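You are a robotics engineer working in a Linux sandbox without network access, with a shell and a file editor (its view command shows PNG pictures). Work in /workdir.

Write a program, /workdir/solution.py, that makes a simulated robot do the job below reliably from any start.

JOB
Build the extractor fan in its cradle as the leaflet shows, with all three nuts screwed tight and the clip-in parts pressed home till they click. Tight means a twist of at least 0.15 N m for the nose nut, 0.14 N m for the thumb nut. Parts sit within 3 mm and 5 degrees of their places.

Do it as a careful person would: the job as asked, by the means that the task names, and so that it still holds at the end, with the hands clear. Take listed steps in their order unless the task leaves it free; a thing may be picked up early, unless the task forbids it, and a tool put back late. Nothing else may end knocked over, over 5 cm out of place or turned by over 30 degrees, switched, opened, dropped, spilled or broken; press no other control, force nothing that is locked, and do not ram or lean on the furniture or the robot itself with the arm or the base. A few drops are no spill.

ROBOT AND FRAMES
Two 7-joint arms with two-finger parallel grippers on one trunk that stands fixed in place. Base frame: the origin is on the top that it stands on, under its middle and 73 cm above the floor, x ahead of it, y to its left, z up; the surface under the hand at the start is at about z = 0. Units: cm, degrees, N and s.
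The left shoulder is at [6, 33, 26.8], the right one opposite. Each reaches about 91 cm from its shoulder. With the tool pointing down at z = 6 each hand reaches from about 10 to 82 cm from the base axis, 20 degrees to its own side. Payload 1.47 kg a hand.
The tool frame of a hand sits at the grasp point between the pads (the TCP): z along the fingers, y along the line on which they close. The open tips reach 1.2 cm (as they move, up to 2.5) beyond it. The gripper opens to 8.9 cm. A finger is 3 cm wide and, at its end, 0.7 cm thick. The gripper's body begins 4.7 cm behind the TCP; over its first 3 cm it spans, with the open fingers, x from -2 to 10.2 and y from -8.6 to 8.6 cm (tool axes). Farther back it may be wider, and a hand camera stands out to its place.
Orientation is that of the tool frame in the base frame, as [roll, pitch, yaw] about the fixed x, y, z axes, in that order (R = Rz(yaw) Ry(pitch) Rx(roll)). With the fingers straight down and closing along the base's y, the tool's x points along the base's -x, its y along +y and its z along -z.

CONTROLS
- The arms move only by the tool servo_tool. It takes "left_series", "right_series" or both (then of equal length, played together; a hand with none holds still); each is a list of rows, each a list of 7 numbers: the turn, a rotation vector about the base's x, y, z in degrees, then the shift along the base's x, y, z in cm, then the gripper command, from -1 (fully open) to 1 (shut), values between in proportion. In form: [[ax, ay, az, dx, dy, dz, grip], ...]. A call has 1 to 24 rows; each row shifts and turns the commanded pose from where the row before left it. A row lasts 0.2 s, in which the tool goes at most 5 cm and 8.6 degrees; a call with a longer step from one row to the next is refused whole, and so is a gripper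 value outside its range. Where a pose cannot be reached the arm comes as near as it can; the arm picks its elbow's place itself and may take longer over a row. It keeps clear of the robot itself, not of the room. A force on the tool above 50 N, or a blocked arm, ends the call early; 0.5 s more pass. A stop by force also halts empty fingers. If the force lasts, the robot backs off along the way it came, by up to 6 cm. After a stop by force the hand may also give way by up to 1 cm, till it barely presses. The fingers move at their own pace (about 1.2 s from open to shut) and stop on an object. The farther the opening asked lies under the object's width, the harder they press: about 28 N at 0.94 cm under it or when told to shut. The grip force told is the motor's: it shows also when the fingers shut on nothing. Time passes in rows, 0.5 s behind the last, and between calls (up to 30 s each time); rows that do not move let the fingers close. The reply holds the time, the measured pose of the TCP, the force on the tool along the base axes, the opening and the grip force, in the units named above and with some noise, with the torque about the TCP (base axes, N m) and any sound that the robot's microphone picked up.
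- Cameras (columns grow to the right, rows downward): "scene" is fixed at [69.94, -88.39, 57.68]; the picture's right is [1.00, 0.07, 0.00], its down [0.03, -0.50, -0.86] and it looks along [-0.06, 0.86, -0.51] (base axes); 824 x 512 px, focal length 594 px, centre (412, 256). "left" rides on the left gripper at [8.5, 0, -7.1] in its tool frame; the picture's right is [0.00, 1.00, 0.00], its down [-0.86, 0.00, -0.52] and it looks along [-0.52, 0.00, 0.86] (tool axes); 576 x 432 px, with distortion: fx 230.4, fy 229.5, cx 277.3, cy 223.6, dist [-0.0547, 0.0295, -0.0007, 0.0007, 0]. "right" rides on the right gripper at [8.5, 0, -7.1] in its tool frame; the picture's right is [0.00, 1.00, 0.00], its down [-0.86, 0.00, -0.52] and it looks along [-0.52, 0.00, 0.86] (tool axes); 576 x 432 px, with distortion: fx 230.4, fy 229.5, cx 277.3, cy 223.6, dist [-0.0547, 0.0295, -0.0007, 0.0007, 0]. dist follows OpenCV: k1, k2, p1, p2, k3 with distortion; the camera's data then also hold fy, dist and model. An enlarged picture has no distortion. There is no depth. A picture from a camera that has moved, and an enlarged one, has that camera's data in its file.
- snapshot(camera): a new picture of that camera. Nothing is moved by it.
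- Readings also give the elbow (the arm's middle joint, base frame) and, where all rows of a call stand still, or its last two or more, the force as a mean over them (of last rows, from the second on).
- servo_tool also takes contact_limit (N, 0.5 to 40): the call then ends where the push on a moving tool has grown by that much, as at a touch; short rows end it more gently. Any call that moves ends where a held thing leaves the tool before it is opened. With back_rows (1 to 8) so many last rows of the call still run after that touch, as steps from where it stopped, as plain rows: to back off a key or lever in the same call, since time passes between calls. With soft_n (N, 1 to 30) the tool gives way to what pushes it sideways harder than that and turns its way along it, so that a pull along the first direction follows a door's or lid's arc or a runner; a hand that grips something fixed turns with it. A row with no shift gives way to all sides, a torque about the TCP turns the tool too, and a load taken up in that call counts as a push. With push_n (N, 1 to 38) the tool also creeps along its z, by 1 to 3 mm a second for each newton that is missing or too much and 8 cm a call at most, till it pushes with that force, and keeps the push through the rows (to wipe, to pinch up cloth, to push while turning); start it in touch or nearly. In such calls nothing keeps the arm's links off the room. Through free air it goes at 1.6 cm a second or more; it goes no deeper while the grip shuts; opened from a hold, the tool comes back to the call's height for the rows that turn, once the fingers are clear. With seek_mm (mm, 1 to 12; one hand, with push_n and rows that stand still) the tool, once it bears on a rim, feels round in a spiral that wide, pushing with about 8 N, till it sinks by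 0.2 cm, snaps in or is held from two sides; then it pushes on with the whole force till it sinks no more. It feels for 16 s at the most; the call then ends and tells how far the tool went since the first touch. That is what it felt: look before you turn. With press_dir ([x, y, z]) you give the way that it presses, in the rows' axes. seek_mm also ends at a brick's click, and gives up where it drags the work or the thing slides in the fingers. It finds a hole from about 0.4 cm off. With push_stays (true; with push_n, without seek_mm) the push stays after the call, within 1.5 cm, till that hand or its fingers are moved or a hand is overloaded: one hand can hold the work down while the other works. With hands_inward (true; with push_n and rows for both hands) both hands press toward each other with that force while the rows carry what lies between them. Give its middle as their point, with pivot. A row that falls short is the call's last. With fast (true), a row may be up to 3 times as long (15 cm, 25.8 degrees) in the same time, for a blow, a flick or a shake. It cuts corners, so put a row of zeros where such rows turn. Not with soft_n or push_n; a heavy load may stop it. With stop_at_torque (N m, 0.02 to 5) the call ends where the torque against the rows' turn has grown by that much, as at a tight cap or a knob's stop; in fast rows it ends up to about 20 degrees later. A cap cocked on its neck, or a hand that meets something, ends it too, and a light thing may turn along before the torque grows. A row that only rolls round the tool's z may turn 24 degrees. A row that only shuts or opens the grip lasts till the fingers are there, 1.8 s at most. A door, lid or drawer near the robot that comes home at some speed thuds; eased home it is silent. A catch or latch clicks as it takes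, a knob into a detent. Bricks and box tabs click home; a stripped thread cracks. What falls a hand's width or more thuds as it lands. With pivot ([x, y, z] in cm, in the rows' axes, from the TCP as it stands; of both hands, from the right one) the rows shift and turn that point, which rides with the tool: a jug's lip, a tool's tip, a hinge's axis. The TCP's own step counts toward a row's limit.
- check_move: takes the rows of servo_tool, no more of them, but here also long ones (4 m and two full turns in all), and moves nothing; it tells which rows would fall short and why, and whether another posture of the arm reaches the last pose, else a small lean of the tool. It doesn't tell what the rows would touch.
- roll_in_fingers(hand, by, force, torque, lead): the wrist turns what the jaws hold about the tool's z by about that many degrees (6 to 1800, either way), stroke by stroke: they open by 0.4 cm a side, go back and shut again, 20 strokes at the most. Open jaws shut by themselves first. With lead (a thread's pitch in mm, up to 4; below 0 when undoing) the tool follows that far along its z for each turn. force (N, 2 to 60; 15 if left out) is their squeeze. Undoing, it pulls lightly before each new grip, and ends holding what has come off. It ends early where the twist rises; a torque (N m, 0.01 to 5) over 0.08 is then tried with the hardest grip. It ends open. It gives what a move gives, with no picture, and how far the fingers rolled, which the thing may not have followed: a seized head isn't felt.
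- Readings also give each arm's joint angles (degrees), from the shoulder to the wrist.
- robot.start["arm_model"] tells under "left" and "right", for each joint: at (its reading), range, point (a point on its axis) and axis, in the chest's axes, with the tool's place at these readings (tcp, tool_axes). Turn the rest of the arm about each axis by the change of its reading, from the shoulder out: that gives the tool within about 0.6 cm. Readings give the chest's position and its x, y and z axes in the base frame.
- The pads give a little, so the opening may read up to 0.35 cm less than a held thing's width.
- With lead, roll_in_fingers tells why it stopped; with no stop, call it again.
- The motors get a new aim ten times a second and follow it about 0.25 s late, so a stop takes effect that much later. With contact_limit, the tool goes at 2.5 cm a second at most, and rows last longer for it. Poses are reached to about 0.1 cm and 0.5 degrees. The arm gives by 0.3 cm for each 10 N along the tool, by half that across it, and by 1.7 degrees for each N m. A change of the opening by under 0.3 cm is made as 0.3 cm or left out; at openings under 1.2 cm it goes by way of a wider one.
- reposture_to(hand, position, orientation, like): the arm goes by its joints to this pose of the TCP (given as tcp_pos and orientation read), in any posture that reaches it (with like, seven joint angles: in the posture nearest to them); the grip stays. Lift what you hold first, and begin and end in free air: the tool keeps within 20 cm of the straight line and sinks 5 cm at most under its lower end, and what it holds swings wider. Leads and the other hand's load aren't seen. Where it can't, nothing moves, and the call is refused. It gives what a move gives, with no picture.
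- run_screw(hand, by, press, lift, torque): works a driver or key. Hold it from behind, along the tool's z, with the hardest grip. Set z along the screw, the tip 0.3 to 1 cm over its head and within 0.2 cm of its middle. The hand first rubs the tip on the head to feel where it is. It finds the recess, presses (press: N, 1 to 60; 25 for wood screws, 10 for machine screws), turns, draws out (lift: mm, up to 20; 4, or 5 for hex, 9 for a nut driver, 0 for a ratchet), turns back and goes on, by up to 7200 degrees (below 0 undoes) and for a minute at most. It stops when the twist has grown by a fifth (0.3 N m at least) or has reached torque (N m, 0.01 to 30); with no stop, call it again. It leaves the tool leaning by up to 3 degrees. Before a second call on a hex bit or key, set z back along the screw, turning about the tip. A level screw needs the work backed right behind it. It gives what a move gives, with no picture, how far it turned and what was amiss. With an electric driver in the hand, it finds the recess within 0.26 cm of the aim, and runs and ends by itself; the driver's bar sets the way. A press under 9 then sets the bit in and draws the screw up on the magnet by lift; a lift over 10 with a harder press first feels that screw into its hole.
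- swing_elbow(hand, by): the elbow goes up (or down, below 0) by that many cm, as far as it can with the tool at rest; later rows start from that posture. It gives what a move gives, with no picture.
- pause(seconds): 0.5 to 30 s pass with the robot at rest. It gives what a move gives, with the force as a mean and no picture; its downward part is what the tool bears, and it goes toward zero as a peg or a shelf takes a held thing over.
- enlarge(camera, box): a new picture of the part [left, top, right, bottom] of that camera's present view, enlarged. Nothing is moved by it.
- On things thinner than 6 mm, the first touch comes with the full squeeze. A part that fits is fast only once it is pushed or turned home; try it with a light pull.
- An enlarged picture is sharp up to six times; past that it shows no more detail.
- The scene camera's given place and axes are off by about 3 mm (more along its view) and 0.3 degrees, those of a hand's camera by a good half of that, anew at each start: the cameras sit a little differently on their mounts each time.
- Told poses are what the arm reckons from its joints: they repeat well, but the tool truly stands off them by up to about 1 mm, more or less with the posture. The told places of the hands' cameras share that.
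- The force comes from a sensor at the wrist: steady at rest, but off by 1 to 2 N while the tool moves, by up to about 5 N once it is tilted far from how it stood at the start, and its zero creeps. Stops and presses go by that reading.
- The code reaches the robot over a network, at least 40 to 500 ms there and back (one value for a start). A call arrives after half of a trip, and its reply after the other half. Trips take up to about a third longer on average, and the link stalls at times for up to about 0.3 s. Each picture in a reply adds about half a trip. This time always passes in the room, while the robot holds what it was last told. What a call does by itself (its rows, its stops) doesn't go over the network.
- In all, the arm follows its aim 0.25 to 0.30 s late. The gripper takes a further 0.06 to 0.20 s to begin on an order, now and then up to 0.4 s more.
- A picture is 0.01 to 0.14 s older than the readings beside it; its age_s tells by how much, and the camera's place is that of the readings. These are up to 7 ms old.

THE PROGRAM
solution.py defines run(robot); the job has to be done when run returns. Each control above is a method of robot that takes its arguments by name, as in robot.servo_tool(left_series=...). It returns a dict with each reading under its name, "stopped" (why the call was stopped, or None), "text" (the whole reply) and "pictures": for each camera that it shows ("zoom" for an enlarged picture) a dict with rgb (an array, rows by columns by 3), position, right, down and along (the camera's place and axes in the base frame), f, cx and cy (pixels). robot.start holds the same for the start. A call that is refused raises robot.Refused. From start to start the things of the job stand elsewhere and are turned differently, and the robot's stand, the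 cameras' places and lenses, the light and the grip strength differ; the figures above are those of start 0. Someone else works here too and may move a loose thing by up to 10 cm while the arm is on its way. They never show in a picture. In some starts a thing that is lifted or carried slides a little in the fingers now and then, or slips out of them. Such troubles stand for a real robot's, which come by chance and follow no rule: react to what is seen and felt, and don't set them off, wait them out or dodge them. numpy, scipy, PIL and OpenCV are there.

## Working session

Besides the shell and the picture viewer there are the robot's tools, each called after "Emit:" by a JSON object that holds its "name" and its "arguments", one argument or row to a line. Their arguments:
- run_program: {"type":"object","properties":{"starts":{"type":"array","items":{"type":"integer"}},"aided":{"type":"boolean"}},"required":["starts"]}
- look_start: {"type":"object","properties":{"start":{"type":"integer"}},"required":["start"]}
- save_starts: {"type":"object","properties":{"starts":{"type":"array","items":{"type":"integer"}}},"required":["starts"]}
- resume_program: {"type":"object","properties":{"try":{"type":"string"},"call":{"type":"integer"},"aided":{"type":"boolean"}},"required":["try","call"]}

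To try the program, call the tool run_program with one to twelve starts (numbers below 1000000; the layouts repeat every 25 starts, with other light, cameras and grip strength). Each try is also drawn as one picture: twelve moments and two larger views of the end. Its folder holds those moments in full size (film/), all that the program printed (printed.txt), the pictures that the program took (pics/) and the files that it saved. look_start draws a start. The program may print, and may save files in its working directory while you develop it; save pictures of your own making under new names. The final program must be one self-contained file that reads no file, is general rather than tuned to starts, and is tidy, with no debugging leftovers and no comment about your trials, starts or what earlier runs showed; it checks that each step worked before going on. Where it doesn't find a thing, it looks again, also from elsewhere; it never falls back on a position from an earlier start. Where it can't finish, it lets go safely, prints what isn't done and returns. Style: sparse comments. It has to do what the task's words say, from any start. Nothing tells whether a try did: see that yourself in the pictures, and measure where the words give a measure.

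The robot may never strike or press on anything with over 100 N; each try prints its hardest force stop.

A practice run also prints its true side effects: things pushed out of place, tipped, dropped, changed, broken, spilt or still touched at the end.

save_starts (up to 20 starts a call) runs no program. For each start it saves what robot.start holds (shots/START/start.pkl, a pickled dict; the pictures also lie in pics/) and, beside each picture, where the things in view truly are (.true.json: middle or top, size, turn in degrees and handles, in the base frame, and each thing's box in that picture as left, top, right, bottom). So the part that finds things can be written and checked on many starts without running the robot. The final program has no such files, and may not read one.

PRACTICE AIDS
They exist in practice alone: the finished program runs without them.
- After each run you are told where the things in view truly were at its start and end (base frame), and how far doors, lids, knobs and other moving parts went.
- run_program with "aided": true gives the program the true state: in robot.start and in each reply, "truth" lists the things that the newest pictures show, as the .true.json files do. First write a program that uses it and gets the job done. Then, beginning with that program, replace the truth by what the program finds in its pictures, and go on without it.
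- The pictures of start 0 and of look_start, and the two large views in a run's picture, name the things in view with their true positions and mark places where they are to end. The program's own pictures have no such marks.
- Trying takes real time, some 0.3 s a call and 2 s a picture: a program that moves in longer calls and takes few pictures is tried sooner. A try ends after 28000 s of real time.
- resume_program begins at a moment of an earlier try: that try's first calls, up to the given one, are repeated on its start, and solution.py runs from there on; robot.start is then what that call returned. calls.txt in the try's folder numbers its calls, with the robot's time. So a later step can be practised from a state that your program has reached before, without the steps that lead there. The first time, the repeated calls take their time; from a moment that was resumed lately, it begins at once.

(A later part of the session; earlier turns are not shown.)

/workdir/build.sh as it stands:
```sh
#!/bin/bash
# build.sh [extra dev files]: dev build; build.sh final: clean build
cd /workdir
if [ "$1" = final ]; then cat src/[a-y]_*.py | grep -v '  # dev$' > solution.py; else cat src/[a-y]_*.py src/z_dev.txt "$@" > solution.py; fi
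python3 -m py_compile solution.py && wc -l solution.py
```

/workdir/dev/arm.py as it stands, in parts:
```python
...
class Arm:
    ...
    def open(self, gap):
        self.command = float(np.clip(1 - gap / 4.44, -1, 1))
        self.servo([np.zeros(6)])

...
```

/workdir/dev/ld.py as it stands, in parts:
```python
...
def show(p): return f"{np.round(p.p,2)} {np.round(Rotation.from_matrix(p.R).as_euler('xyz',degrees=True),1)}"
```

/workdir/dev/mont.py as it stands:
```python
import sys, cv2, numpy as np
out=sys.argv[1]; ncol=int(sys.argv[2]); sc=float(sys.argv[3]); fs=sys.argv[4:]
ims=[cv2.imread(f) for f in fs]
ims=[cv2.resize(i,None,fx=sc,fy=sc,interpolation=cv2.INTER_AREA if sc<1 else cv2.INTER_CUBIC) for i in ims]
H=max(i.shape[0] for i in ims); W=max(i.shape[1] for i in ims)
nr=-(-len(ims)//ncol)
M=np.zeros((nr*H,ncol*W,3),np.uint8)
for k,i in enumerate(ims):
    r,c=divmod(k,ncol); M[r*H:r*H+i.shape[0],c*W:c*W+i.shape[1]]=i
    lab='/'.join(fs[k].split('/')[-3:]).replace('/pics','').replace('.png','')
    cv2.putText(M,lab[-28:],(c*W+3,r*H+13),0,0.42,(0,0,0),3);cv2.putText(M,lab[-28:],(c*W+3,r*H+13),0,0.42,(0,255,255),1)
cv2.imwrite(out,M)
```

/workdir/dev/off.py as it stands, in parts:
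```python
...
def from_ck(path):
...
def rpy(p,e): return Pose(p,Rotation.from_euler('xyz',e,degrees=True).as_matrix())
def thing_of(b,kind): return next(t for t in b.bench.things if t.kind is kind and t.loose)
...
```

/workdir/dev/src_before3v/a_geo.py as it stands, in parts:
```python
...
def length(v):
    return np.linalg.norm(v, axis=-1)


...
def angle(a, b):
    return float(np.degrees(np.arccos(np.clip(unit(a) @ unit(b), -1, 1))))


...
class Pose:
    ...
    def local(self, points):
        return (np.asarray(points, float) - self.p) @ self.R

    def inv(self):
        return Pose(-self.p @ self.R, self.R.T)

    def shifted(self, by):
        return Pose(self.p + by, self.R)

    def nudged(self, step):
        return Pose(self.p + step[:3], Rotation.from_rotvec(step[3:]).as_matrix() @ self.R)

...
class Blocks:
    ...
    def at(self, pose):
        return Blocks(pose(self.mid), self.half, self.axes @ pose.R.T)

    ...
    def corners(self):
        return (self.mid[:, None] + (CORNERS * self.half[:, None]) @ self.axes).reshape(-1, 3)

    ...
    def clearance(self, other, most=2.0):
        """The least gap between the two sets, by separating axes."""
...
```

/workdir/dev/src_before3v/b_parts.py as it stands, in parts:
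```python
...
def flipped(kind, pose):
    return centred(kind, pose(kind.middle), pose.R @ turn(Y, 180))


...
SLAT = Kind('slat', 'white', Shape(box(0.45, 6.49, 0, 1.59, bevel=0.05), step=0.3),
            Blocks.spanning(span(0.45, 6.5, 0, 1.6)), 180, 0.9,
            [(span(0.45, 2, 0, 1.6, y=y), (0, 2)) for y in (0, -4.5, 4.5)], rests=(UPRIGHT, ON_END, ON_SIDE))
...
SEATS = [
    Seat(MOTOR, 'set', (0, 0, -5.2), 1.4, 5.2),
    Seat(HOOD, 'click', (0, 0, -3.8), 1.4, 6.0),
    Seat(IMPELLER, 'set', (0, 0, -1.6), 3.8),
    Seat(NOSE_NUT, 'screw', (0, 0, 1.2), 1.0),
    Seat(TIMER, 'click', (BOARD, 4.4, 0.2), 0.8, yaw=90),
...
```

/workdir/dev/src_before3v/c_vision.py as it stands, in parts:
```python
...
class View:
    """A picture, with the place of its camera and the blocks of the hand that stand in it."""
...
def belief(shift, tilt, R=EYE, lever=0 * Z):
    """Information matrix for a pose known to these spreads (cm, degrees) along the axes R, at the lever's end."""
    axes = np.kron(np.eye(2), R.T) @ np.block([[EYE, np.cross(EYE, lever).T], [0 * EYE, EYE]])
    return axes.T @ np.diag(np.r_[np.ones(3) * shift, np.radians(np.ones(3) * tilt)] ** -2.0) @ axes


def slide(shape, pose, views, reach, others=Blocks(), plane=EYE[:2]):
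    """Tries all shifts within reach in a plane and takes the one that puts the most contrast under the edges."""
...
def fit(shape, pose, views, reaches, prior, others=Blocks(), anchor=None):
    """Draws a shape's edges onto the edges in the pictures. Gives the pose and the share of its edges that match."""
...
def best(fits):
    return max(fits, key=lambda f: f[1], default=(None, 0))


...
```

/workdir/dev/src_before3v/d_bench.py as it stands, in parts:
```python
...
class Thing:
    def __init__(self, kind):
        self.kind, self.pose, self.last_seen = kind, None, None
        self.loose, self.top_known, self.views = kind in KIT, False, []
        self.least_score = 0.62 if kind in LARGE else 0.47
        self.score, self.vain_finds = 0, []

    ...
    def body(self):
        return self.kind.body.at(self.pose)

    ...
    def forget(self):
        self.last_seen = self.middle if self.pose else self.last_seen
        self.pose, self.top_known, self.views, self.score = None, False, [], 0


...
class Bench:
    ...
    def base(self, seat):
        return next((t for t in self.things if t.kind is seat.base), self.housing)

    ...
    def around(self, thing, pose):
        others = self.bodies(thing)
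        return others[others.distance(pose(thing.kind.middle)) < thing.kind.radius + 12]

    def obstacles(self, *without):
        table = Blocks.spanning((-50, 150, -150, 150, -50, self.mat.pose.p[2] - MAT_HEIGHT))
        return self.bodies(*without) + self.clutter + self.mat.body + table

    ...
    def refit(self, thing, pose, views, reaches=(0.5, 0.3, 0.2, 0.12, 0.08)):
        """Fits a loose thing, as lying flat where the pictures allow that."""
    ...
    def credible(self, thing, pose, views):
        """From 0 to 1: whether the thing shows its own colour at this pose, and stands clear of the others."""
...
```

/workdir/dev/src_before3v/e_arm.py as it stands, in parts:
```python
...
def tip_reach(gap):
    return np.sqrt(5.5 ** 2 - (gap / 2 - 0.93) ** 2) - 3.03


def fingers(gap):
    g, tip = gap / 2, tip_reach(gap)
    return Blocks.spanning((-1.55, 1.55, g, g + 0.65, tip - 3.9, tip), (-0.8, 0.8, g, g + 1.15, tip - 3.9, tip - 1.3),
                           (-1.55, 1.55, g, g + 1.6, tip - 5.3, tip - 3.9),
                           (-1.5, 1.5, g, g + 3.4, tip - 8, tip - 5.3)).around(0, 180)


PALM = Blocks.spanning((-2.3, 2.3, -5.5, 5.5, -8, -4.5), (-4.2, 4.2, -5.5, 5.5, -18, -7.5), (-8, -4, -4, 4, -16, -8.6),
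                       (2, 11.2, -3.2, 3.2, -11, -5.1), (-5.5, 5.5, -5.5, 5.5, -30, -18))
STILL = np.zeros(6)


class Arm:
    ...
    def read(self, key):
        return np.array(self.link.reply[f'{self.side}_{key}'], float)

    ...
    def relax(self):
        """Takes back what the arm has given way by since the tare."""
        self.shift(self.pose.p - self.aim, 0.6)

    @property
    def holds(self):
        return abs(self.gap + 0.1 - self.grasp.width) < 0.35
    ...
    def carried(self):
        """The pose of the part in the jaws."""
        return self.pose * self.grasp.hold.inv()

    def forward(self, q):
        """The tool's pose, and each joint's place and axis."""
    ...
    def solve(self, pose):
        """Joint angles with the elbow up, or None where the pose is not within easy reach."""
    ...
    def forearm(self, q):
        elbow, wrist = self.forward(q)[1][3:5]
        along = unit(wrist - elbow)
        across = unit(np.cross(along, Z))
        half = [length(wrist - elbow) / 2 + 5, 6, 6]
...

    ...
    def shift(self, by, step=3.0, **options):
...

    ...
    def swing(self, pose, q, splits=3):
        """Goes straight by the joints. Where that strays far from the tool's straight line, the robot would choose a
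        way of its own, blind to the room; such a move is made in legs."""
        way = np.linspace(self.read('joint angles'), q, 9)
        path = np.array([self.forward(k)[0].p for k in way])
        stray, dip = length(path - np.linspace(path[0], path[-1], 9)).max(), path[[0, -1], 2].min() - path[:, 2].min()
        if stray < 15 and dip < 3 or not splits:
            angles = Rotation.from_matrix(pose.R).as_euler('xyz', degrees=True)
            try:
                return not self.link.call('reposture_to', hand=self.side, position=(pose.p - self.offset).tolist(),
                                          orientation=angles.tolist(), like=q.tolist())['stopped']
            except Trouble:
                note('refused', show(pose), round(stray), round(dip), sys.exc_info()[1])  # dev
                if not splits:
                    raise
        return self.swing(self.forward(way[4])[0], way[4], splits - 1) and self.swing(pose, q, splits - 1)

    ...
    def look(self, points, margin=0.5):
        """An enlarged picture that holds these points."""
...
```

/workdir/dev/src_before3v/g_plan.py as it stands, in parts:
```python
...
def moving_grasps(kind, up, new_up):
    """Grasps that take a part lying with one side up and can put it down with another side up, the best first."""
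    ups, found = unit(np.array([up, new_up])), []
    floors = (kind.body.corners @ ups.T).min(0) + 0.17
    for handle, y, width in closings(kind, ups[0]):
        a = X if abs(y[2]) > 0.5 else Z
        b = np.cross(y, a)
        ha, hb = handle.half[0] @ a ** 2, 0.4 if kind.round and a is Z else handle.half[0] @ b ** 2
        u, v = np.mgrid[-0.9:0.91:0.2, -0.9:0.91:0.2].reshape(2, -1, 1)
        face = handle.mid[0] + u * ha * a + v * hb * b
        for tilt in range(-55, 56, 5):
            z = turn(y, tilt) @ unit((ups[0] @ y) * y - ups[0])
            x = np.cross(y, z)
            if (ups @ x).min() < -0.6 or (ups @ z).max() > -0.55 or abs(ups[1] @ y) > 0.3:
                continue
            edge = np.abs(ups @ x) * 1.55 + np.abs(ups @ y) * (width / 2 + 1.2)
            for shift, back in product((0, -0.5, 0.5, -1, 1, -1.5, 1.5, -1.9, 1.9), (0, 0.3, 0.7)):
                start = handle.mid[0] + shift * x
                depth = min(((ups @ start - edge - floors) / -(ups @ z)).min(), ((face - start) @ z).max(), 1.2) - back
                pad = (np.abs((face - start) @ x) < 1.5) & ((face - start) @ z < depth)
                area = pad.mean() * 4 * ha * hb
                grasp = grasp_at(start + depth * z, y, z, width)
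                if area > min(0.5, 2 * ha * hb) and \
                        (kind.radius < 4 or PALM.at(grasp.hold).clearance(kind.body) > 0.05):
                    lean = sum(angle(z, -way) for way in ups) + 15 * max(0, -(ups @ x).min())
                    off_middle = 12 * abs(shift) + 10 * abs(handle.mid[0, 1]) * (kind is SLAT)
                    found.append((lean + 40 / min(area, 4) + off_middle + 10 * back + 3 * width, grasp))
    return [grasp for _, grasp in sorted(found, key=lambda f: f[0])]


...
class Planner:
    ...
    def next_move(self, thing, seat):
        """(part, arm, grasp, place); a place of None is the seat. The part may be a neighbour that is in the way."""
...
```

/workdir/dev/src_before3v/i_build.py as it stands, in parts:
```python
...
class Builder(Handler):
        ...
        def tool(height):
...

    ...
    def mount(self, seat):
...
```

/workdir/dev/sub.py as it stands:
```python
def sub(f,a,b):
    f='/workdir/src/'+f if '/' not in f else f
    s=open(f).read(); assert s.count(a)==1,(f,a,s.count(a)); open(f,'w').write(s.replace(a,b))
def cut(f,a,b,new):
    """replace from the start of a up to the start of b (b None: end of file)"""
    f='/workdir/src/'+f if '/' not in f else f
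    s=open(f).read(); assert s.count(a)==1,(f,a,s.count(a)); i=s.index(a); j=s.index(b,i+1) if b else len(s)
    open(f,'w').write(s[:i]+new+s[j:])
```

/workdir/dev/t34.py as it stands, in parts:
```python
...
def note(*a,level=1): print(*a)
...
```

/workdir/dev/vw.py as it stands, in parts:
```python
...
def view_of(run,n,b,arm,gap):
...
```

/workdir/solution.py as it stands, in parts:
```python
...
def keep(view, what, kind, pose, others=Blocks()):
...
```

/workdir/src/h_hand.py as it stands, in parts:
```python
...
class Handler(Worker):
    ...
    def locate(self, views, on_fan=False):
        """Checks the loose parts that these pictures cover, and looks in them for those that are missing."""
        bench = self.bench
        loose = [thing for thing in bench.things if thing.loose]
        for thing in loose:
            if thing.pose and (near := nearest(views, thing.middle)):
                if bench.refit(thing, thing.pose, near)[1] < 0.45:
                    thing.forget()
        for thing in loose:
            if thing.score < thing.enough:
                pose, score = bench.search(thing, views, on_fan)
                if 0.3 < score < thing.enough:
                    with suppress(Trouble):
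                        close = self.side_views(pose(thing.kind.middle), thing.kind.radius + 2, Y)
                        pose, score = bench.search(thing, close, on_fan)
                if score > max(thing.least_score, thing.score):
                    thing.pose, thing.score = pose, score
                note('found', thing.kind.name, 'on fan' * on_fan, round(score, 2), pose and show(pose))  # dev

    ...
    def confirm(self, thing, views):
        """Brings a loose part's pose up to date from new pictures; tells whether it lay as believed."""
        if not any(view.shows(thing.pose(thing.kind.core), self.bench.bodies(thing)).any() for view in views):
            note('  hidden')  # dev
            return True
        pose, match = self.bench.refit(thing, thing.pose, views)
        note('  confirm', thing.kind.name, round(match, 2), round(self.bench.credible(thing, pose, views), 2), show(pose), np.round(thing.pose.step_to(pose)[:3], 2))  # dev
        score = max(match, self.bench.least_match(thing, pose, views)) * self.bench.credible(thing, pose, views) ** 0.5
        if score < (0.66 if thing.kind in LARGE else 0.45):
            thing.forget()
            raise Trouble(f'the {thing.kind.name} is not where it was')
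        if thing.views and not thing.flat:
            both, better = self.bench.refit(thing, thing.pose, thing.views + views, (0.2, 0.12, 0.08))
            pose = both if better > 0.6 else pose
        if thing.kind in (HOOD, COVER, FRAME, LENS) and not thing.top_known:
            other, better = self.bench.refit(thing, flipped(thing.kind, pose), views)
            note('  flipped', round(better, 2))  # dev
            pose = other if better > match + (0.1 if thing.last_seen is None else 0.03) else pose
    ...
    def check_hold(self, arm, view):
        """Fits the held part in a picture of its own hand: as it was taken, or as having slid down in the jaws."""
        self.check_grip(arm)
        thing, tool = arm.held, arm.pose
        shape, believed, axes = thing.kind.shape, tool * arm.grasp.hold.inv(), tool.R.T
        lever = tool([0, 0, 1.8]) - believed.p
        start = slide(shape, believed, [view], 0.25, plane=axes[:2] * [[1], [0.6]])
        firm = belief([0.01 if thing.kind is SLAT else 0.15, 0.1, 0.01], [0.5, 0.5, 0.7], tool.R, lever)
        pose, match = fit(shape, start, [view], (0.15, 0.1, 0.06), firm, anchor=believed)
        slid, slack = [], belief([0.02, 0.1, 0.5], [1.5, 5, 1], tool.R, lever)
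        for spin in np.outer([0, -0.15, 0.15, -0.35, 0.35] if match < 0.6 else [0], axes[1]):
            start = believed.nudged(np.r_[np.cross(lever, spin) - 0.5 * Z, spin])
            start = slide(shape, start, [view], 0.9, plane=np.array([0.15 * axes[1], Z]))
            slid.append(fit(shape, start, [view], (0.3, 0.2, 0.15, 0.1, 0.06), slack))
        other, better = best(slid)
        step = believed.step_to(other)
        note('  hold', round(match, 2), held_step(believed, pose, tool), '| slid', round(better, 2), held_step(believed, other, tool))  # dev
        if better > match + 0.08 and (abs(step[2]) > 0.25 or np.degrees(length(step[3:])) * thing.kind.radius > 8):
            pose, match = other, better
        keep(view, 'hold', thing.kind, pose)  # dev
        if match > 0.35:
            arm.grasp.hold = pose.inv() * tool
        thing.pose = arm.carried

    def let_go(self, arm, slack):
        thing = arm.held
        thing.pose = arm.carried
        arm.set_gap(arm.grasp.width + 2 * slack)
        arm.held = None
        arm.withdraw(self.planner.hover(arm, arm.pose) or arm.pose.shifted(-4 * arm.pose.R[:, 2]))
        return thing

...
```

```bash
cd /workdir && cp -r src dev/src_052 && python3 - <<'E'
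exec(open('/workdir/dev/sub.py').read())
sub('e_arm.py','''        self.shift(self.pose.p - self.aim, 0.6)
''','''        self.shift(self.pose.p - self.aim, 0.6)
        if length(self.force) > 5:
            self.shift(self.force * GIVE)
''')
sub('e_arm.py','''STILL = np.zeros(6)
''','''STILL = np.zeros(6)
GIVE = np.array([0.015, 0.015, 0.03])  # cm for each newton, with the tool upright
''')
sub('d_bench.py','''        self.kind, self.pose, self.last_seen = kind, None, None
''','''        self.kind, self.pose, self.last_seen, self.last_top = kind, None, None, None
''')
sub('d_bench.py','''        self.last_seen = self.middle if self.pose else self.last_seen
        self.pose, self.top_known, self.views, self.score = None, False, [], 0
''','''        if self.pose:
            self.last_seen, self.last_top = self.middle, self.pose.R[:, 2] * self.top_known
        self.pose, self.top_known, self.views, self.score = None, False, [], 0

    def found(self, pose, score):
        self.pose, self.score, self.top_known = pose, score, False
        if self.kind is SLAT and self.last_seen is not None and length(self.middle - self.last_seen) < 1.5:
            # A slat that has stayed where it was still lies the same way up.
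            along = pose.R[:, 2] @ self.last_top
            self.pose, self.top_known = flipped(SLAT, pose) if along < -0.9 else pose, abs(along) > 0.9
''')
sub('h_hand.py','''                    thing.pose, thing.score = pose, score
''','''                    thing.found(pose, score)
''')
sub('h_hand.py','''        pose, match = self.bench.refit(thing, thing.pose, views)
        note(''','''        pose, match = self.bench.refit(thing, thing.pose, views)
        if not self.bench.credible(thing, pose, views):
            pose, match = fit(thing.kind.shape, thing.pose, views, (0.2, 0.12, 0.08), belief(0.03, 0.5),
                              self.bench.around(thing, pose))
        note(''')
sub('g_plan.py','''            for shift, back in product((0, -0.5, 0.5, -1, 1, -1.5, 1.5, -1.9, 1.9), (0, 0.3, 0.7)):
''','''            for shift, back in product((0, -0.5, 0.5, -1, 1, -1.5, 1.5, -1.9, 1.9), backs):
''')
sub('g_plan.py','''    floors = (kind.body.corners @ ups.T).min(0) + 0.17
''','''    floors, backs = (kind.body.corners @ ups.T).min(0) + 0.17, (0, 0.3, 0.7) + (0.9,) * (kind is SLAT)
''')
sub('h_hand.py','''        for spin in np.outer([0, -0.15, 0.15, -0.35, 0.35] if match < 0.6 else [0], axes[1]):
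''','''        spins = [0] + [-0.15, 0.15, -0.35, 0.35] * (match < 0.6) + [-0.6, 0.6] * (match < 0.6 and thing.kind is SLAT)
        for spin in np.outer(spins, axes[1]):
''')
sub('h_hand.py','''        thing = arm.held
        thing.pose = arm.carried
        for side in (Z,''','''        thing = arm.held
        self.check_hold(arm, arm.look(arm.carried(thing.kind.body.corners), 2.0))
        for side in (Z,''')
E
./build.sh; cat dev/vw.py | head -20; grep -n "def credible" -B1 -A12 src/d_bench.py | head -5; cat runs/052_start7/pics/544_zoom.json | head -c 900; grep -c enlarge runs/052_start7/calls.txt; ls runs/052_start7/pics/*_zoom.png | wc -l
```

```text
2135 solution.py
exec(open('/workdir/dev/off.py').read())
import glob,re
def view_of(run,n,b,arm,gap):
    d=pic(run,n); v=View(d); tool=v.cam*arm.mount.inv(); tool=tool.shifted(arm.offset)
    v.hand=(fingers(gap)+PALM[:1]).at(tool); v.cam=(v.cam*arm.skew).shifted(arm.offset); return v
def last_view(run,kfile):
    im=cv2.imread(glob.glob(f'/workdir/runs/{run}/{kfile}')[0])[::8,::8].astype(float); bestn=None
    for f in glob.glob(f'/workdir/runs/{run}/pics/*_zoom.png'):
        e=np.abs(cv2.imread(f)[::8,::8]-im).mean()
        if bestn is None or e<bestn[0]: bestn=(e,int(f.split('/')[-1].split('_')[0]))
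    return bestn[1]
if __name__=='__main__':
  for run,n,k in (('031_start16',4,'k018_verify*'),('031_start17',4,'k016_verify*'),('031_start23',4,'k018_verify*'),('031_start24',4,'k021_verify*'),('031_start15',6,'k026_verify*'),('024_start26',4,'k*verify_module*'),('024_start33',4,'k*verify_module*'),('031_start18',6,'k*verify_block*'),('031_start22',16,'k063*'),('031_start22',16,'k064*'),('031_start22',16,'k065*')):
    b=from_ck(f'{run}/ck{n:02d}.pkl'); seat=SEATS[n]; t=thing_of(b,seat.kind); t.pose=b.bench.base(seat).pose*seat.pose
    v=view_of(run,last_view(run,k),b,b.arms[n!=16],1.8); out=[]
    for name,starts,prior in (('old',[t.pose],belief([0.05,0.05,0.4],[2,2,2])),('new',[t.pose.nudged(np.r_[0,0,0,np.radians(a)*t.pose.R[:,int(seat.kind in LONG)]]) for a in (0,-5,5)],belief([0.07,0.07,0.15],[6,6,3]))):
        p,m=best(fit(t.kind.shape,s,[v],(0.3,0.2,0.12,0.08),prior,b.bench.bodies(t),anchor=t.pose) for s in starts); e=t.pose.step_to(p)
        out.append(f'{name} {m:.2f} {np.round(e[:3],2)} {np.round(np.degrees(e[3:]),1)}')
    print(run,t.kind.name,*out)
219-
220:    def credible(self, thing, pose, views):
221-        """From 0 to 1: whether the thing shows its own colour at this pose, and stands clear of the others."""
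222-        kind, board, points = thing.kind, self.clutter[:2], pose(thing.kind.core)
223-        others = self.around(thing, pose) + board
{"position": [51.02, 20.84, 19.73], "right": [-0.506, -0.8625, 0.0023], "down": [-0.7368, 0.4338, 0.5186], "along": [-0.4483, 0.2608, -0.855], "f": 359.6, "cx": 287.3, "cy": 112.0, "age_s": 0.09}87
87
```

```bash
cd /workdir && cat > dev/t43.py <<'E'
exec(open("/workdir/dev/vw2.py").read().split("\nif __name__")[0])
import warnings; warnings.simplefilter('ignore')
LOG=sys.stdout
def after(run,t0,t1):
    calls=[(int(l.split()[0]),float(l.split()[1])) for l in open(f'/workdir/runs/{run}/calls.txt') if 'enlarge' in l]
    N=sorted(int(f.split('/')[-1].split('_')[0]) for f in glob.glob(f'/workdir/runs/{run}/pics/*_zoom.png'))
    return [n for n,(c,t) in zip(N,calls) if t0<t<t1]
for run,ck,t0,side,p,e in (('052_start5',15,1233,1,[57.68,-7.49,12.4],[180,0,0]),('052_start5',15,1354,1,[57.79,-7.57,12.35],[180,0,180]),('052_start5',15,1456,1,[57.77,-7.64,12.38],[180,0,180]),
      ('052_start15',16,1123,1,[60.34,-7.61,12.57],[180,0,180]),('052_start17',15,576,0,[49.35,10.36,1.7],[-4.4,-.3,134.2]),('052_start17',15,601,0,[49.39,10.35,1.7],[-4.4,1.4,134]),('052_start17',15,656,0,[49.37,10.37,1.68],[-4.4,.2,134.1])):
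    b=from_ck(f'{run}/ck{ck:02d}.pkl'); ts=[t for t in b.bench.things if t.kind is SLAT and t.loose]
    t=min(ts,key=lambda t:length(t.middle-([64.27,2.66,2] if run[-2:]=='17' else [41.7,13.3,2]))); t.pose=rpy(p,e); t.top_known=True
    n=after(run,t0,t0+30)[0]; v=view_of(run,n,b,b.arms[side],2.1); print(run,t0,n)
    try: print('  ->',b.confirm(t,[v]),show(t.pose))
    except Trouble as x: print('  TROUBLE',x)
run='052_start7'; b=from_ck(run+'/ck16.pkl'); t=thing_of(b,SLAT); t.pose=rpy([47.44,29.03,7.69],[90,0,122.7]); t.top_known=True
for sg in (1,-1):
    t.pose=rpy([47.44,29.03,7.69],[90,0,122.7]); m=b.planner.next_move(t,SEATS[16]); arm=m[1]; print(arm.side,show(m[3])); 
    v=view_of(run,544,b,arm,0.88); tool=View(pic(run,544)).cam*arm.mount.inv()
    b.link.reply={**b.link.reply,f'{arm.side}_tcp_pos':tool.p,f'{arm.side}_orientation':Rotation.from_matrix(tool.R).as_euler('xyz',degrees=True),f'{arm.side}_finger_gap':0.88}
    arm.held,arm.grasp=t,m[2]; t0=time.time(); b.check_hold(arm,v); print(show(t.pose),round(t.body.corners[:,2].min(),2),time.time()-t0); break
E
python3 dev/t43.py 2>&1 | cut -c1-170
```

```text
052_start5 1233 747
  confirm slat 0.88 1.0 [57.75 -7.98 12.61] [178.5  -3.    0. ] [ 0.07 -0.49  0.21]
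  -> False [57.75 -7.98 12.61] [178.5  -3.    0. ]
052_start5 1354 812
  confirm slat 0.78 1.0 [57.74 -7.57 12.35] [-180.    -0.  -179.9] [-0.05  0.    0.  ]
  -> True [57.74 -7.57 12.35] [-180.    -0.  -179.9]
052_start5 1456 872
  confirm slat 0.4 1.0 [57.71 -7.64 12.38] [-180.    -0.  -179.7] [-0.06  0.   -0.  ]
  TROUBLE the slat is not where it was
052_start15 1123 691
  confirm slat 0.68 1.0 [60.23 -7.61 12.57] [180.   -0.3 180. ] [-0.11  0.    0.  ]
  -> True [60.23 -7.61 12.57] [180.   -0.3 180. ]
052_start17 576 358
  confirm slat 0.93 1.0 [49.33 10.38  1.7 ] [ -4.3  -0.1 134.1] [-0.02  0.02 -0.  ]
  -> True [49.33 10.38  1.7 ] [ -4.3  -0.1 134.1]
052_start17 601 372
  confirm slat 0.92 1.0 [49.39 10.32  1.71] [ -4.4   1.2 134.1] [ 0.   -0.03  0.01]
  -> True [49.39 10.32  1.71] [ -4.4   1.2 134.1]
052_start17 656 399
  confirm slat 0.87 1.0 [49.37 10.37  1.68] [ -4.3  -0.1 134.3] [-0. -0.  0.]
  -> True [49.37 10.37  1.68] [ -4.3  -0.1 134.3]
left [53.2  23.48  1.19] [0.  0.  2.7]
Traceback (most recent call last):
  File "/workdir/dev/t43.py", line 20, in <module>
    arm.held,arm.grasp=t,m[2]; t0=time.time(); b.check_hold(arm,v); print(show(t.pose),round(t.body.corners[:,2].min(),2),time.time()-t0); break
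                                               ~~~~~~~~~~~~^^^^^^^
  File "<string>", line 1682, in check_hold
TypeError: can't multiply sequence by non-int of type 'numpy.bool'
```

```bash
cd /workdir && cat > dev/t44.py <<'E'
# planner: an upside-down slat in each seat of the finished fan, with pose errors
exec(open('/workdir/dev/off.py').read())
import warnings; warnings.simplefilter('ignore')
def go(a):
    run,n,seed=a; rng=np.random.default_rng(seed); b=from_ck(f'{run}/ck{n:02d}.pkl'); seat=SEATS[n]
    t=thing_of(b,SLAT); place=b.bench.base(seat).pose*seat.pose
    err=np.r_[rng.normal(0,0.08,2),rng.uniform(-0.16,0.1),np.radians(rng.normal(0,0.4,3))]
    t.pose=flipped(SLAT,place.nudged(err)); t.top_known=True; t0=time.time(); m=b.planner.next_move(t,seat)
    return f"{run[4:]} {n} dz {err[2]:.2f} "+(f"{m[1].side[0]}{round(angle((t.pose*m[2].hold).R[:,2],-Z))} deep {t.body.corners[:,2].max()-(t.pose*m[2].hold)([0,0,tip_reach(.9)])[2]:.2f}" if m else 'STUCK')+f" {time.time()-t0:.0f}s"
if __name__=='__main__':
    from multiprocessing import Pool
    jobs=[(r,n,100*i+10*k+n) for i,r in enumerate(('049_start79','049_start85','050_start96','050_start90')) for n in (14,15,16) for k in range(3)]
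    with Pool(2) as p:
        out=p.map(go,jobs)
    for i in range(0,len(out),3): print(' | '.join(out[i:i+3]))
E
time python3 dev/t44.py
```

```text
start79 14 dz 0.02 r35 deep 0.23 0s | start79 14 dz -0.01 r35 deep -0.03 0s | start79 14 dz -0.10 r35 deep -0.00 0s
start79 15 dz -0.01 r35 deep -0.01 0s | start79 15 dz -0.10 r35 deep 0.20 0s | start79 15 dz 0.08 r55 deep -0.14 0s
start79 16 dz -0.14 r1 deep 0.57 20s | start79 16 dz -0.14 r1 deep 0.59 20s | start79 16 dz 0.07 r0 deep 0.53 2s
start85 14 dz -0.05 r35 deep 0.06 0s | start85 14 dz 0.09 r35 deep 0.41 0s | start85 14 dz -0.02 r35 deep -0.01 0s
start85 15 dz -0.02 r55 deep -0.25 0s | start85 15 dz -0.06 r35 deep -0.02 0s | start85 15 dz 0.07 r35 deep 0.08 0s
start85 16 dz 0.09 r0 deep 0.59 6s | start85 16 dz 0.09 r1 deep 0.56 6s | start85 16 dz -0.13 r55 deep -0.54 19s
start96 14 dz -0.15 r35 deep -0.02 0s | start96 14 dz -0.00 r55 deep -0.23 0s | start96 14 dz -0.09 r35 deep 0.00 0s
start96 15 dz 0.10 r35 deep 0.32 0s | start96 15 dz 0.10 r35 deep 0.40 0s | start96 15 dz -0.13 r35 deep -0.03 0s
start96 16 dz -0.07 r0 deep 0.56 2s | start96 16 dz 0.09 r0 deep 0.56 2s | start96 16 dz 0.08 r0 deep 0.60 2s
start90 14 dz 0.04 r55 deep -0.19 0s | start90 14 dz -0.01 r35 deep 0.31 0s | start90 14 dz -0.15 r35 deep 0.09 0s
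start90 15 dz -0.08 r35 deep 0.08 0s | start90 15 dz 0.01 r55 deep -0.23 0s | start90 15 dz -0.10 r35 deep -0.04 0s
start90 16 dz 0.09 r35 deep -0.20 0s | start90 16 dz 0.07 r0 deep 0.55 6s | start90 16 dz 0.09 r0 deep 0.55 2s
real	0m45.280s
user	1m28.579s
sys	0m0.288s
```

```bash
cd /workdir && python3 - <<'E'
exec(open('/workdir/dev/sub.py').read())
sub('h_hand.py','''        spins = [0] + [-0.15, 0.15, -0.35, 0.35] * (match < 0.6) + [-0.6, 0.6] * (match < 0.6 and thing.kind is SLAT)
        for spin in np.outer(spins, axes[1]):
''','''        spins = [0, -0.15, 0.15, -0.35, 0.35] + [-0.6, 0.6] * (thing.kind is SLAT)
        for spin in np.outer(spins if match < 0.6 else [0], axes[1]):
''')
E
./build.sh; python3 dev/t43.py 2>&1 | cut -c1-170 | tail -4; cd /workdir; ls /tmp/w/k*hold* | tail -1; grep -n "\] \* (\|) \* (kind\|' \* (" src/*.py | cut -c1-170
```

```text
2135 solution.py
  -> True [49.37 10.37  1.68] [ -4.3  -0.1 134.3]
left [53.2  23.48  1.19] [0.  0.  2.7]
  hold 0.3 [-0.    0.12 -0.  ] [-0.1 -0.   0.2] | slid 0.5 [-0.07 -0.05  0.08] [-0.4 22.1  0.1]
[43.13 25.46  9.  ] [33.1  0.5 59.4] 5.45 0.04845881462097168
/tmp/w/k001_hold_slat.jpg
src/c_vision.py:112:        line = P[:, None] + N[:, None] * (np.arange(-n, n + 1) * ds)[:, None]
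src/d_bench.py:225:        tone = kind.tone + ' chrome' * (kind in (MOTOR, *LARGE))
src/d_bench.py:261:                    poses += [p.shifted(p.R[:, 1] / p.R[2, 1] * (self.lowered(kind, p).p - p.p)[2]) for p in poses]
src/g_plan.py:42:    floors, backs = (kind.body.corners @ ups.T).min(0) + 0.17, (0, 0.3, 0.7) + (0.9,) * (kind is SLAT)
src/g_plan.py:64:                    off_middle = 12 * abs(shift) + 10 * abs(handle.mid[0, 1]) * (kind is SLAT)
src/h_hand.py:157:        spins = [0, -0.15, 0.15, -0.35, 0.35] + [-0.6, 0.6] * (thing.kind is SLAT)
src/i_build.py:249:                                               t.middle[0] * (-1 if seat.pose.p[0] > 6 else 1)))
```

View /tmp/w/k001_hold_slat.jpg

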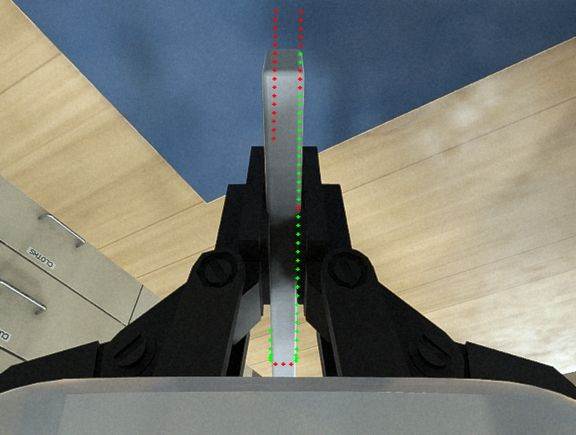

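```bash
cd /workdir && for f in runs/04[3489]_*/log.txt runs/05[02]_*/log.txt; do awk -v f=$f '/TROUBLE the .* arm was stopped/ && prev !~ /held thing|DROP|thud/ {print f, NR, "|", substr(prev,1,110)} {prev=$0}' $f; done | head -20; cat > dev/t45.py <<'E'
exec(open('/workdir/dev/off.py').read())
import warnings; warnings.simplefilter('ignore')
run='052_start7'; b=from_ck(run+'/ck16.pkl'); t=thing_of(b,SLAT); t.pose=rpy([47.44,29.03,7.69],[90,0,122.7]); t.top_known=True
_,arm,g,place=b.planner.next_move(t,SEATS[16]); print(show(g.hold),show(place))
now=(t.pose*g.hold).shifted(4*Z); goal=(place*g.hold).shifted(3*Z); qa,qb=arm.solve(now),arm.solve(goal); print(qa,qb,show(now),show(goal))
obs=b.bench.obstacles(t)
for q in np.linspace(qa,qb,9):
    p=arm.forward(q)[0]; body=SLAT.body.at(p*g.hold.inv()); print(show(p),round(body.corners[:,2].min()-1.2,1),round(body.clearance(obs,9),1),round((fingers(.9)+PALM).at(p).clearance(obs,9),1),round(arm.forearm(q).clearance(obs,20),1))
E
python3 dev/t45.py
```

```text
runs/043_start38/log.txt 508 | TROUBLE reposture_to was refused: it found no way there; nothing moved
runs/043_start38/log.txt 509 | TROUBLE the right arm was stopped on its way
runs/043_start38/log.txt 510 | TROUBLE the right arm was stopped on its way
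runs/052_start7/log.txt 204 |   took slat left 0.88 0.9
runs/052_start7/log.txt 205 | TROUBLE the left arm was stopped on its way
runs/052_start7/log.txt 206 | TROUBLE the left arm was stopped on its way
runs/052_start7/log.txt 207 | TROUBLE the left arm was stopped on its way
[0.   2.05 2.84] [180. -55. -90.] [53.2  23.48  1.19] [0.  0.  2.7]
[ -5.23  24.69   0.   100.24  15.36  87.03  22.25] [ -12.13   26.25    0.    120.85   62.28   65.86 -144.01] [49.83 30.57 13.74] [180.   35.   32.7] [53.11 25.52  7.03] [180.  -55.  -87.3]
[49.83 30.57 13.74] [180.   35.   32.7] 4.0 4.0 9 20
[49.94 29.02 12.7 ] [161.   32.9  10.1] 3.1 3.1 8.4 20
[50.19 27.69 11.81] [146.4  23.6  -7.8] 2.8 2.8 7.6 20
[50.56 26.6  11.  ] [137.8   9.8 -20.1] 2.8 2.8 7.0 20
[51.02 25.79 10.25] [134.3  -5.8 -29.1] 3.0 3.0 6.4 20
[51.55 25.27  9.51] [135.3 -21.9 -37.1] 3.3 3.3 5.4 20
[52.11 25.06  8.75] [141.7 -36.9 -47.1] 3.5 3.5 4.5 19.9
[52.63 25.15  7.93] [155.9 -49.1 -62.9] 3.4 3.4 3.8 18.5
[53.08 25.54  7.02] [180.  -55.  -87.3] 3.0 3.0 3.2 17.2
```

```bash
cd /workdir && sed -n 496,511p runs/043_start38/log.txt | cut -c1-150; for f in runs/04[3489]_*/log.txt runs/05[02]_*/log.txt; do awk '/took/ {k=$2} /^t=/ {k="free"} /  down|  base/ {k="free"} /^refused/ {print k, $0}' $f; done | sed -e 's/reposture_to was.*//' | python3 -c "
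import sys,re,collections,numpy as np
from scipy.spatial.transform import Rotation as R
c=collections.Counter()
for l in sys.stdin:
    v=[np.array(x.split(),float) for x in re.findall(r'\[([-0-9. e]+)\]',l)]
    z=R.from_euler('xyz',v[1],degrees=True).as_matrix()[2,2]
    c[l.split()[0],int(round(np.degrees(np.arccos(-z))/10))*10]+=1
print(sorted(c.items()))"; cat runs/04[3489]_*/log.txt runs/05[02]_*/log.txt | grep -E "^t=.* lean (3[05]|5[05]) -> \[" | awk '{print $2}' | sort | uniq -c
```

```text
  confirm slat 0.58 1.0 [ 34.15 -24.52   0.14] [-0.3 -8.8  2.3] [-0.19  0.78 -0.11]
TROUBLE the slat is not where it was
found slat  0.58 [ 15.62 -19.46   0.57] [-1.1 -5.1  2.4]
refused [ 3.83 -6.55 33.  ] [142.4 -19.3  14.3] 5 0 reposture_to was refused: it found no way there; nothing moved
refused [ 3.83 -6.55 33.  ] [142.4 -19.3  14.3] 1 0 reposture_to was refused: it found no way there; nothing moved
refused [ 3.83 -6.55 33.  ] [142.4 -19.3  14.3] 0 0 reposture_to was refused: it found no way there; nothing moved
TROUBLE reposture_to was refused: it found no way there; nothing moved
refused [ 3.83 -6.55 19.76] [142.4 -19.3  14.3] 1 0 reposture_to was refused: it found no way there; nothing moved
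refused [ 3.83 -6.55 19.76] [142.4 -19.3  14.3] 0 0 reposture_to was refused: it found no way there; nothing moved
refused [ 5.92 -6.21 23.04] [141.6 -15.7  12.7] 0 0 reposture_to was refused: it found no way there; nothing moved
refused [ 5.92 -6.21 23.04] [141.6 -15.7  12.7] 0 0 reposture_to was refused: it found no way there; nothing moved
TROUBLE reposture_to was refused: it found no way there; nothing moved
TROUBLE the right arm was stopped on its way
TROUBLE the right arm was stopped on its way
TROUBLE the right arm was stopped on its way
[(('capacitor', 30), 1), (('capacitor', 50), 6), (('capacitor', 60), 2), (('free', 40), 7), (('pilot', 60), 1), (('slat', 30), 2), (('slat', 40), 2), (('slat', 50), 8), (('slat', 60), 6), (('terminal', 40), 2), (('terminal', 50), 4), (('terminal', 60), 7), (('timer', 30), 10), (('timer', 40), 7)]
     61 capacitor
      6 hood
      3 motor
      1 pilot
    174 slat
     60 terminal
      5 thumb
     57 timer
      1 wiring
```

```bash
cd /workdir && python3 - <<'E'
exec(open('/workdir/dev/sub.py').read())
sub('e_arm.py','''        """Goes straight by the joints. Where that strays far from the tool's straight line, the robot would choose a
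        way of its own, blind to the room; such a move is made in legs."""
        way = np.linspace(self.read('joint angles'), q, 9)
        path = np.array([self.forward(k)[0].p for k in way])
''','''        """Goes straight by the joints. Where that strays far from the tool's straight line or tips a load far, the
        robot might choose a way of its own, blind to the room; such a move is made in legs."""
        way = np.linspace(self.read('joint angles'), q, 9)
        poses = [self.forward(k)[0] for k in way]
        path = np.array([pose.p for pose in poses])
        tipping = sum(angle(a.R[:, 2], b.R[:, 2]) for a, b in zip(poses, poses[1:])) if self.held else 0
''')
sub('e_arm.py','''        if stray < 15 and dip < 3 or not splits:''','''        if stray < 15 and dip < 3 and tipping < 55 or not splits:''')
sub('e_arm.py','''self.swing(self.forward(way[4])[0], way[4], splits - 1)''','''self.swing(poses[4], way[4], splits - 1)''')
sub('h_hand.py','''        spins = [0, -0.15, 0.15, -0.35, 0.35] + [-0.6, 0.6] * (thing.kind is SLAT)
''','''        spins = [0, -0.15, 0.15, -0.35, 0.35]
        if thing.kind is SLAT and match < 0.45:
            spins = np.arange(-1.5, 1.6, 0.15)
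''')
E
./build.sh; python3 dev/t43.py 2>&1 | cut -c1-170 | tail -2; grep -n "def angle" -A3 src/a_geo.py; grep -n "def nudged" -A5 src/a_geo.py; sed -n '/def check_hold/,/def let_go/p' src/h_hand.py; cat runs/04[89]_*/log.txt runs/05[02]_*/log.txt | awk '/took/ {k=$2} /  hold/ && k=="slat" {print $2}' | sort -n | awk '{a[NR]=$1} END {print NR, a[1],a[2],a[3],a[4],a[5],a[6],a[7],a[8],a[10],a[15],a[20]}'
```

```text
2139 solution.py
  hold 0.3 [-0.    0.12 -0.  ] [-0.1 -0.   0.2] | slid 0.6 [-1.15 -0.07  1.98] [  0.4 -69.2  -0.1]
[41.08 26.71  9.48] [124.3  -0.2  59.4] 3.21 0.12448501586914062
36:def angle(a, b):
37-    return float(np.degrees(np.arccos(np.clip(unit(a) @ unit(b), -1, 1))))
38-
39-
63:    def nudged(self, step):
64-        return Pose(self.p + step[:3], Rotation.from_rotvec(step[3:]).as_matrix() @ self.R)
65-
66-    def step_to(self, other):
67-        return np.r_[other.p - self.p, turn_between(self.R, other.R)]
68-
    def check_hold(self, arm, view):
        """Fits the held part in a picture of its own hand: as it was taken, or as having slid down in the jaws."""
        self.check_grip(arm)
        thing, tool = arm.held, arm.pose
        shape, believed, axes = thing.kind.shape, tool * arm.grasp.hold.inv(), tool.R.T
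        lever = tool([0, 0, 1.8]) - believed.p
        start = slide(shape, believed, [view], 0.25, plane=axes[:2] * [[1], [0.6]])
        firm = belief([0.01 if thing.kind is SLAT else 0.15, 0.1, 0.01], [0.5, 0.5, 0.7], tool.R, lever)
        pose, match = fit(shape, start, [view], (0.15, 0.1, 0.06), firm, anchor=believed)
        slid, slack = [], belief([0.02, 0.1, 0.5], [1.5, 5, 1], tool.R, lever)
        spins = [0, -0.15, 0.15, -0.35, 0.35]
        if thing.kind is SLAT and match < 0.45:
            spins = np.arange(-1.5, 1.6, 0.15)
        for spin in np.outer(spins if match < 0.6 else [0], axes[1]):
            start = believed.nudged(np.r_[np.cross(lever, spin) - 0.5 * Z, spin])
            start = slide(shape, start, [view], 0.9, plane=np.array([0.15 * axes[1], Z]))
            slid.append(fit(shape, start, [view], (0.3, 0.2, 0.15, 0.1, 0.06), slack))
        other, better = best(slid)
        step = believed.step_to(other)
        note('  hold', round(match, 2), held_step(believed, pose, tool), '| slid', round(better, 2), held_step(believed, other, tool))  # dev
        if better > match + 0.08 and (abs(step[2]) > 0.25 or np.degrees(length(step[3:])) * thing.kind.radius > 8):
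            pose, match = other, better
        keep(view, 'hold', thing.kind, pose)  # dev
        if match > 0.35:
            arm.grasp.hold = pose.inv() * tool
        thing.pose = arm.carried

    def let_go(self, arm, slack):
380 0.36 0.4 0.41 0.46 0.5 0.51 0.51 0.52 0.52 0.6 0.61
```

```bash
cd /workdir && cat > dev/t46.py <<'E'
exec(open("/workdir/dev/t43.py").read().split("for run,ck,t0")[0])
run='052_start7'; b=from_ck(run+'/ck16.pkl'); t=thing_of(b,SLAT); t.pose=rpy([47.44,29.03,7.69],[90,0,122.7]); t.top_known=True
m=b.planner.next_move(t,SEATS[16]); arm=m[1]
v=view_of(run,544,b,arm,0.88); tool=(View(pic(run,544)).cam*arm.mount.inv()).shifted(arm.offset)
believed=tool*m[2].hold.inv(); axes=tool.R.T; lever=tool([0,0,1.8])-believed.p
slack=belief([0.02,0.1,0.5],[1.5,5,1],tool.R,lever); res=[]
for spin in np.outer(np.arange(-2.4,2.5,0.15),axes[1]):
    R=Rotation.from_rotvec(spin).as_matrix(); pivot=believed.p+lever
    start=Pose(pivot-R@lever,R@believed.R)
    start=slide(SLAT.shape,start,[v],0.9,plane=np.array([0.15*axes[1],Z]))
    p,s=fit(SLAT.shape,start,[v],(0.3,0.2,0.15,0.1,0.06),slack); res.append((p,s)); print(round(np.degrees(spin@axes[1])),round(s,2),np.round(tool.local(p([[0,6.5,.8],[0,-6.5,.8]])),1).tolist())
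keep(v,'full',SLAT,best(res)[0])
E
python3 dev/t46.py | awk '$2>0.45'; python3 dev/mont.py /tmp/m1.png 2 1 /tmp/w/k001_hold_slat.jpg /tmp/w/k001_full_slat.jpg
```

```text
-138 0.67 [[6.1, -0.1, 1.7], [-6.7, -0.2, -0.6]]
-129 0.74 [[6.0, -0.1, 1.4], [-7.0, -0.1, 0.4]]
-120 0.73 [[5.8, -0.1, -0.0], [-7.2, -0.1, 0.7]]
-112 0.75 [[5.5, -0.1, -0.4], [-7.3, -0.1, 2.0]]
-103 0.65 [[5.1, -0.1, -1.0], [-7.0, -0.0, 3.8]]
-95 0.52 [[4.6, 0.0, -2.5], [-6.6, -0.0, 4.2]]
-86 0.58 [[4.0, 0.1, -3.2], [-6.1, 0.1, 5.1]]
-77 0.57 [[3.2, 0.1, -3.2], [-5.5, -0.0, 6.5]]
-69 0.58 [[2.4, 0.1, -4.0], [-4.7, -0.1, 6.8]]
-60 0.56 [[1.6, 0.0, -3.6], [-3.9, -0.1, 8.1]]
9 0.49 [[-4.8, -0.1, -1.9], [4.2, -0.1, 7.4]]
17 0.48 [[-5.3, -0.1, -1.2], [5.0, -0.0, 6.8]]
26 0.5 [[-5.8, -0.1, -0.3], [5.9, 0.1, 5.5]]
34 0.52 [[-5.9, -0.1, 0.6], [6.3, -0.1, 5.1]]
43 0.58 [[-6.0, -0.1, 1.4], [6.7, -0.1, 4.0]]
52 0.59 [[-6.0, -0.1, 2.3], [7.0, -0.2, 3.1]]
60 0.64 [[-5.8, -0.1, 3.0], [7.1, -0.1, 1.6]]
69 0.65 [[-5.5, -0.1, 3.5], [7.1, -0.1, 0.5]]
77 0.61 [[-5.1, 0.0, 4.8], [6.9, -0.1, -0.3]]
86 0.53 [[-4.5, -0.1, 5.6], [6.5, -0.1, -1.3]]
95 0.54 [[-3.9, 0.0, 5.5], [6.1, 0.1, -2.8]]
120 0.63 [[-1.6, -0.1, 7.1], [3.9, -0.0, -4.7]]
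129 0.6 [[-0.5, -0.1, 7.6], [2.8, -0.1, -4.9]]
138 0.46 [[0.2, 0.1, 8.0], [1.9, -0.1, -4.9]]
```

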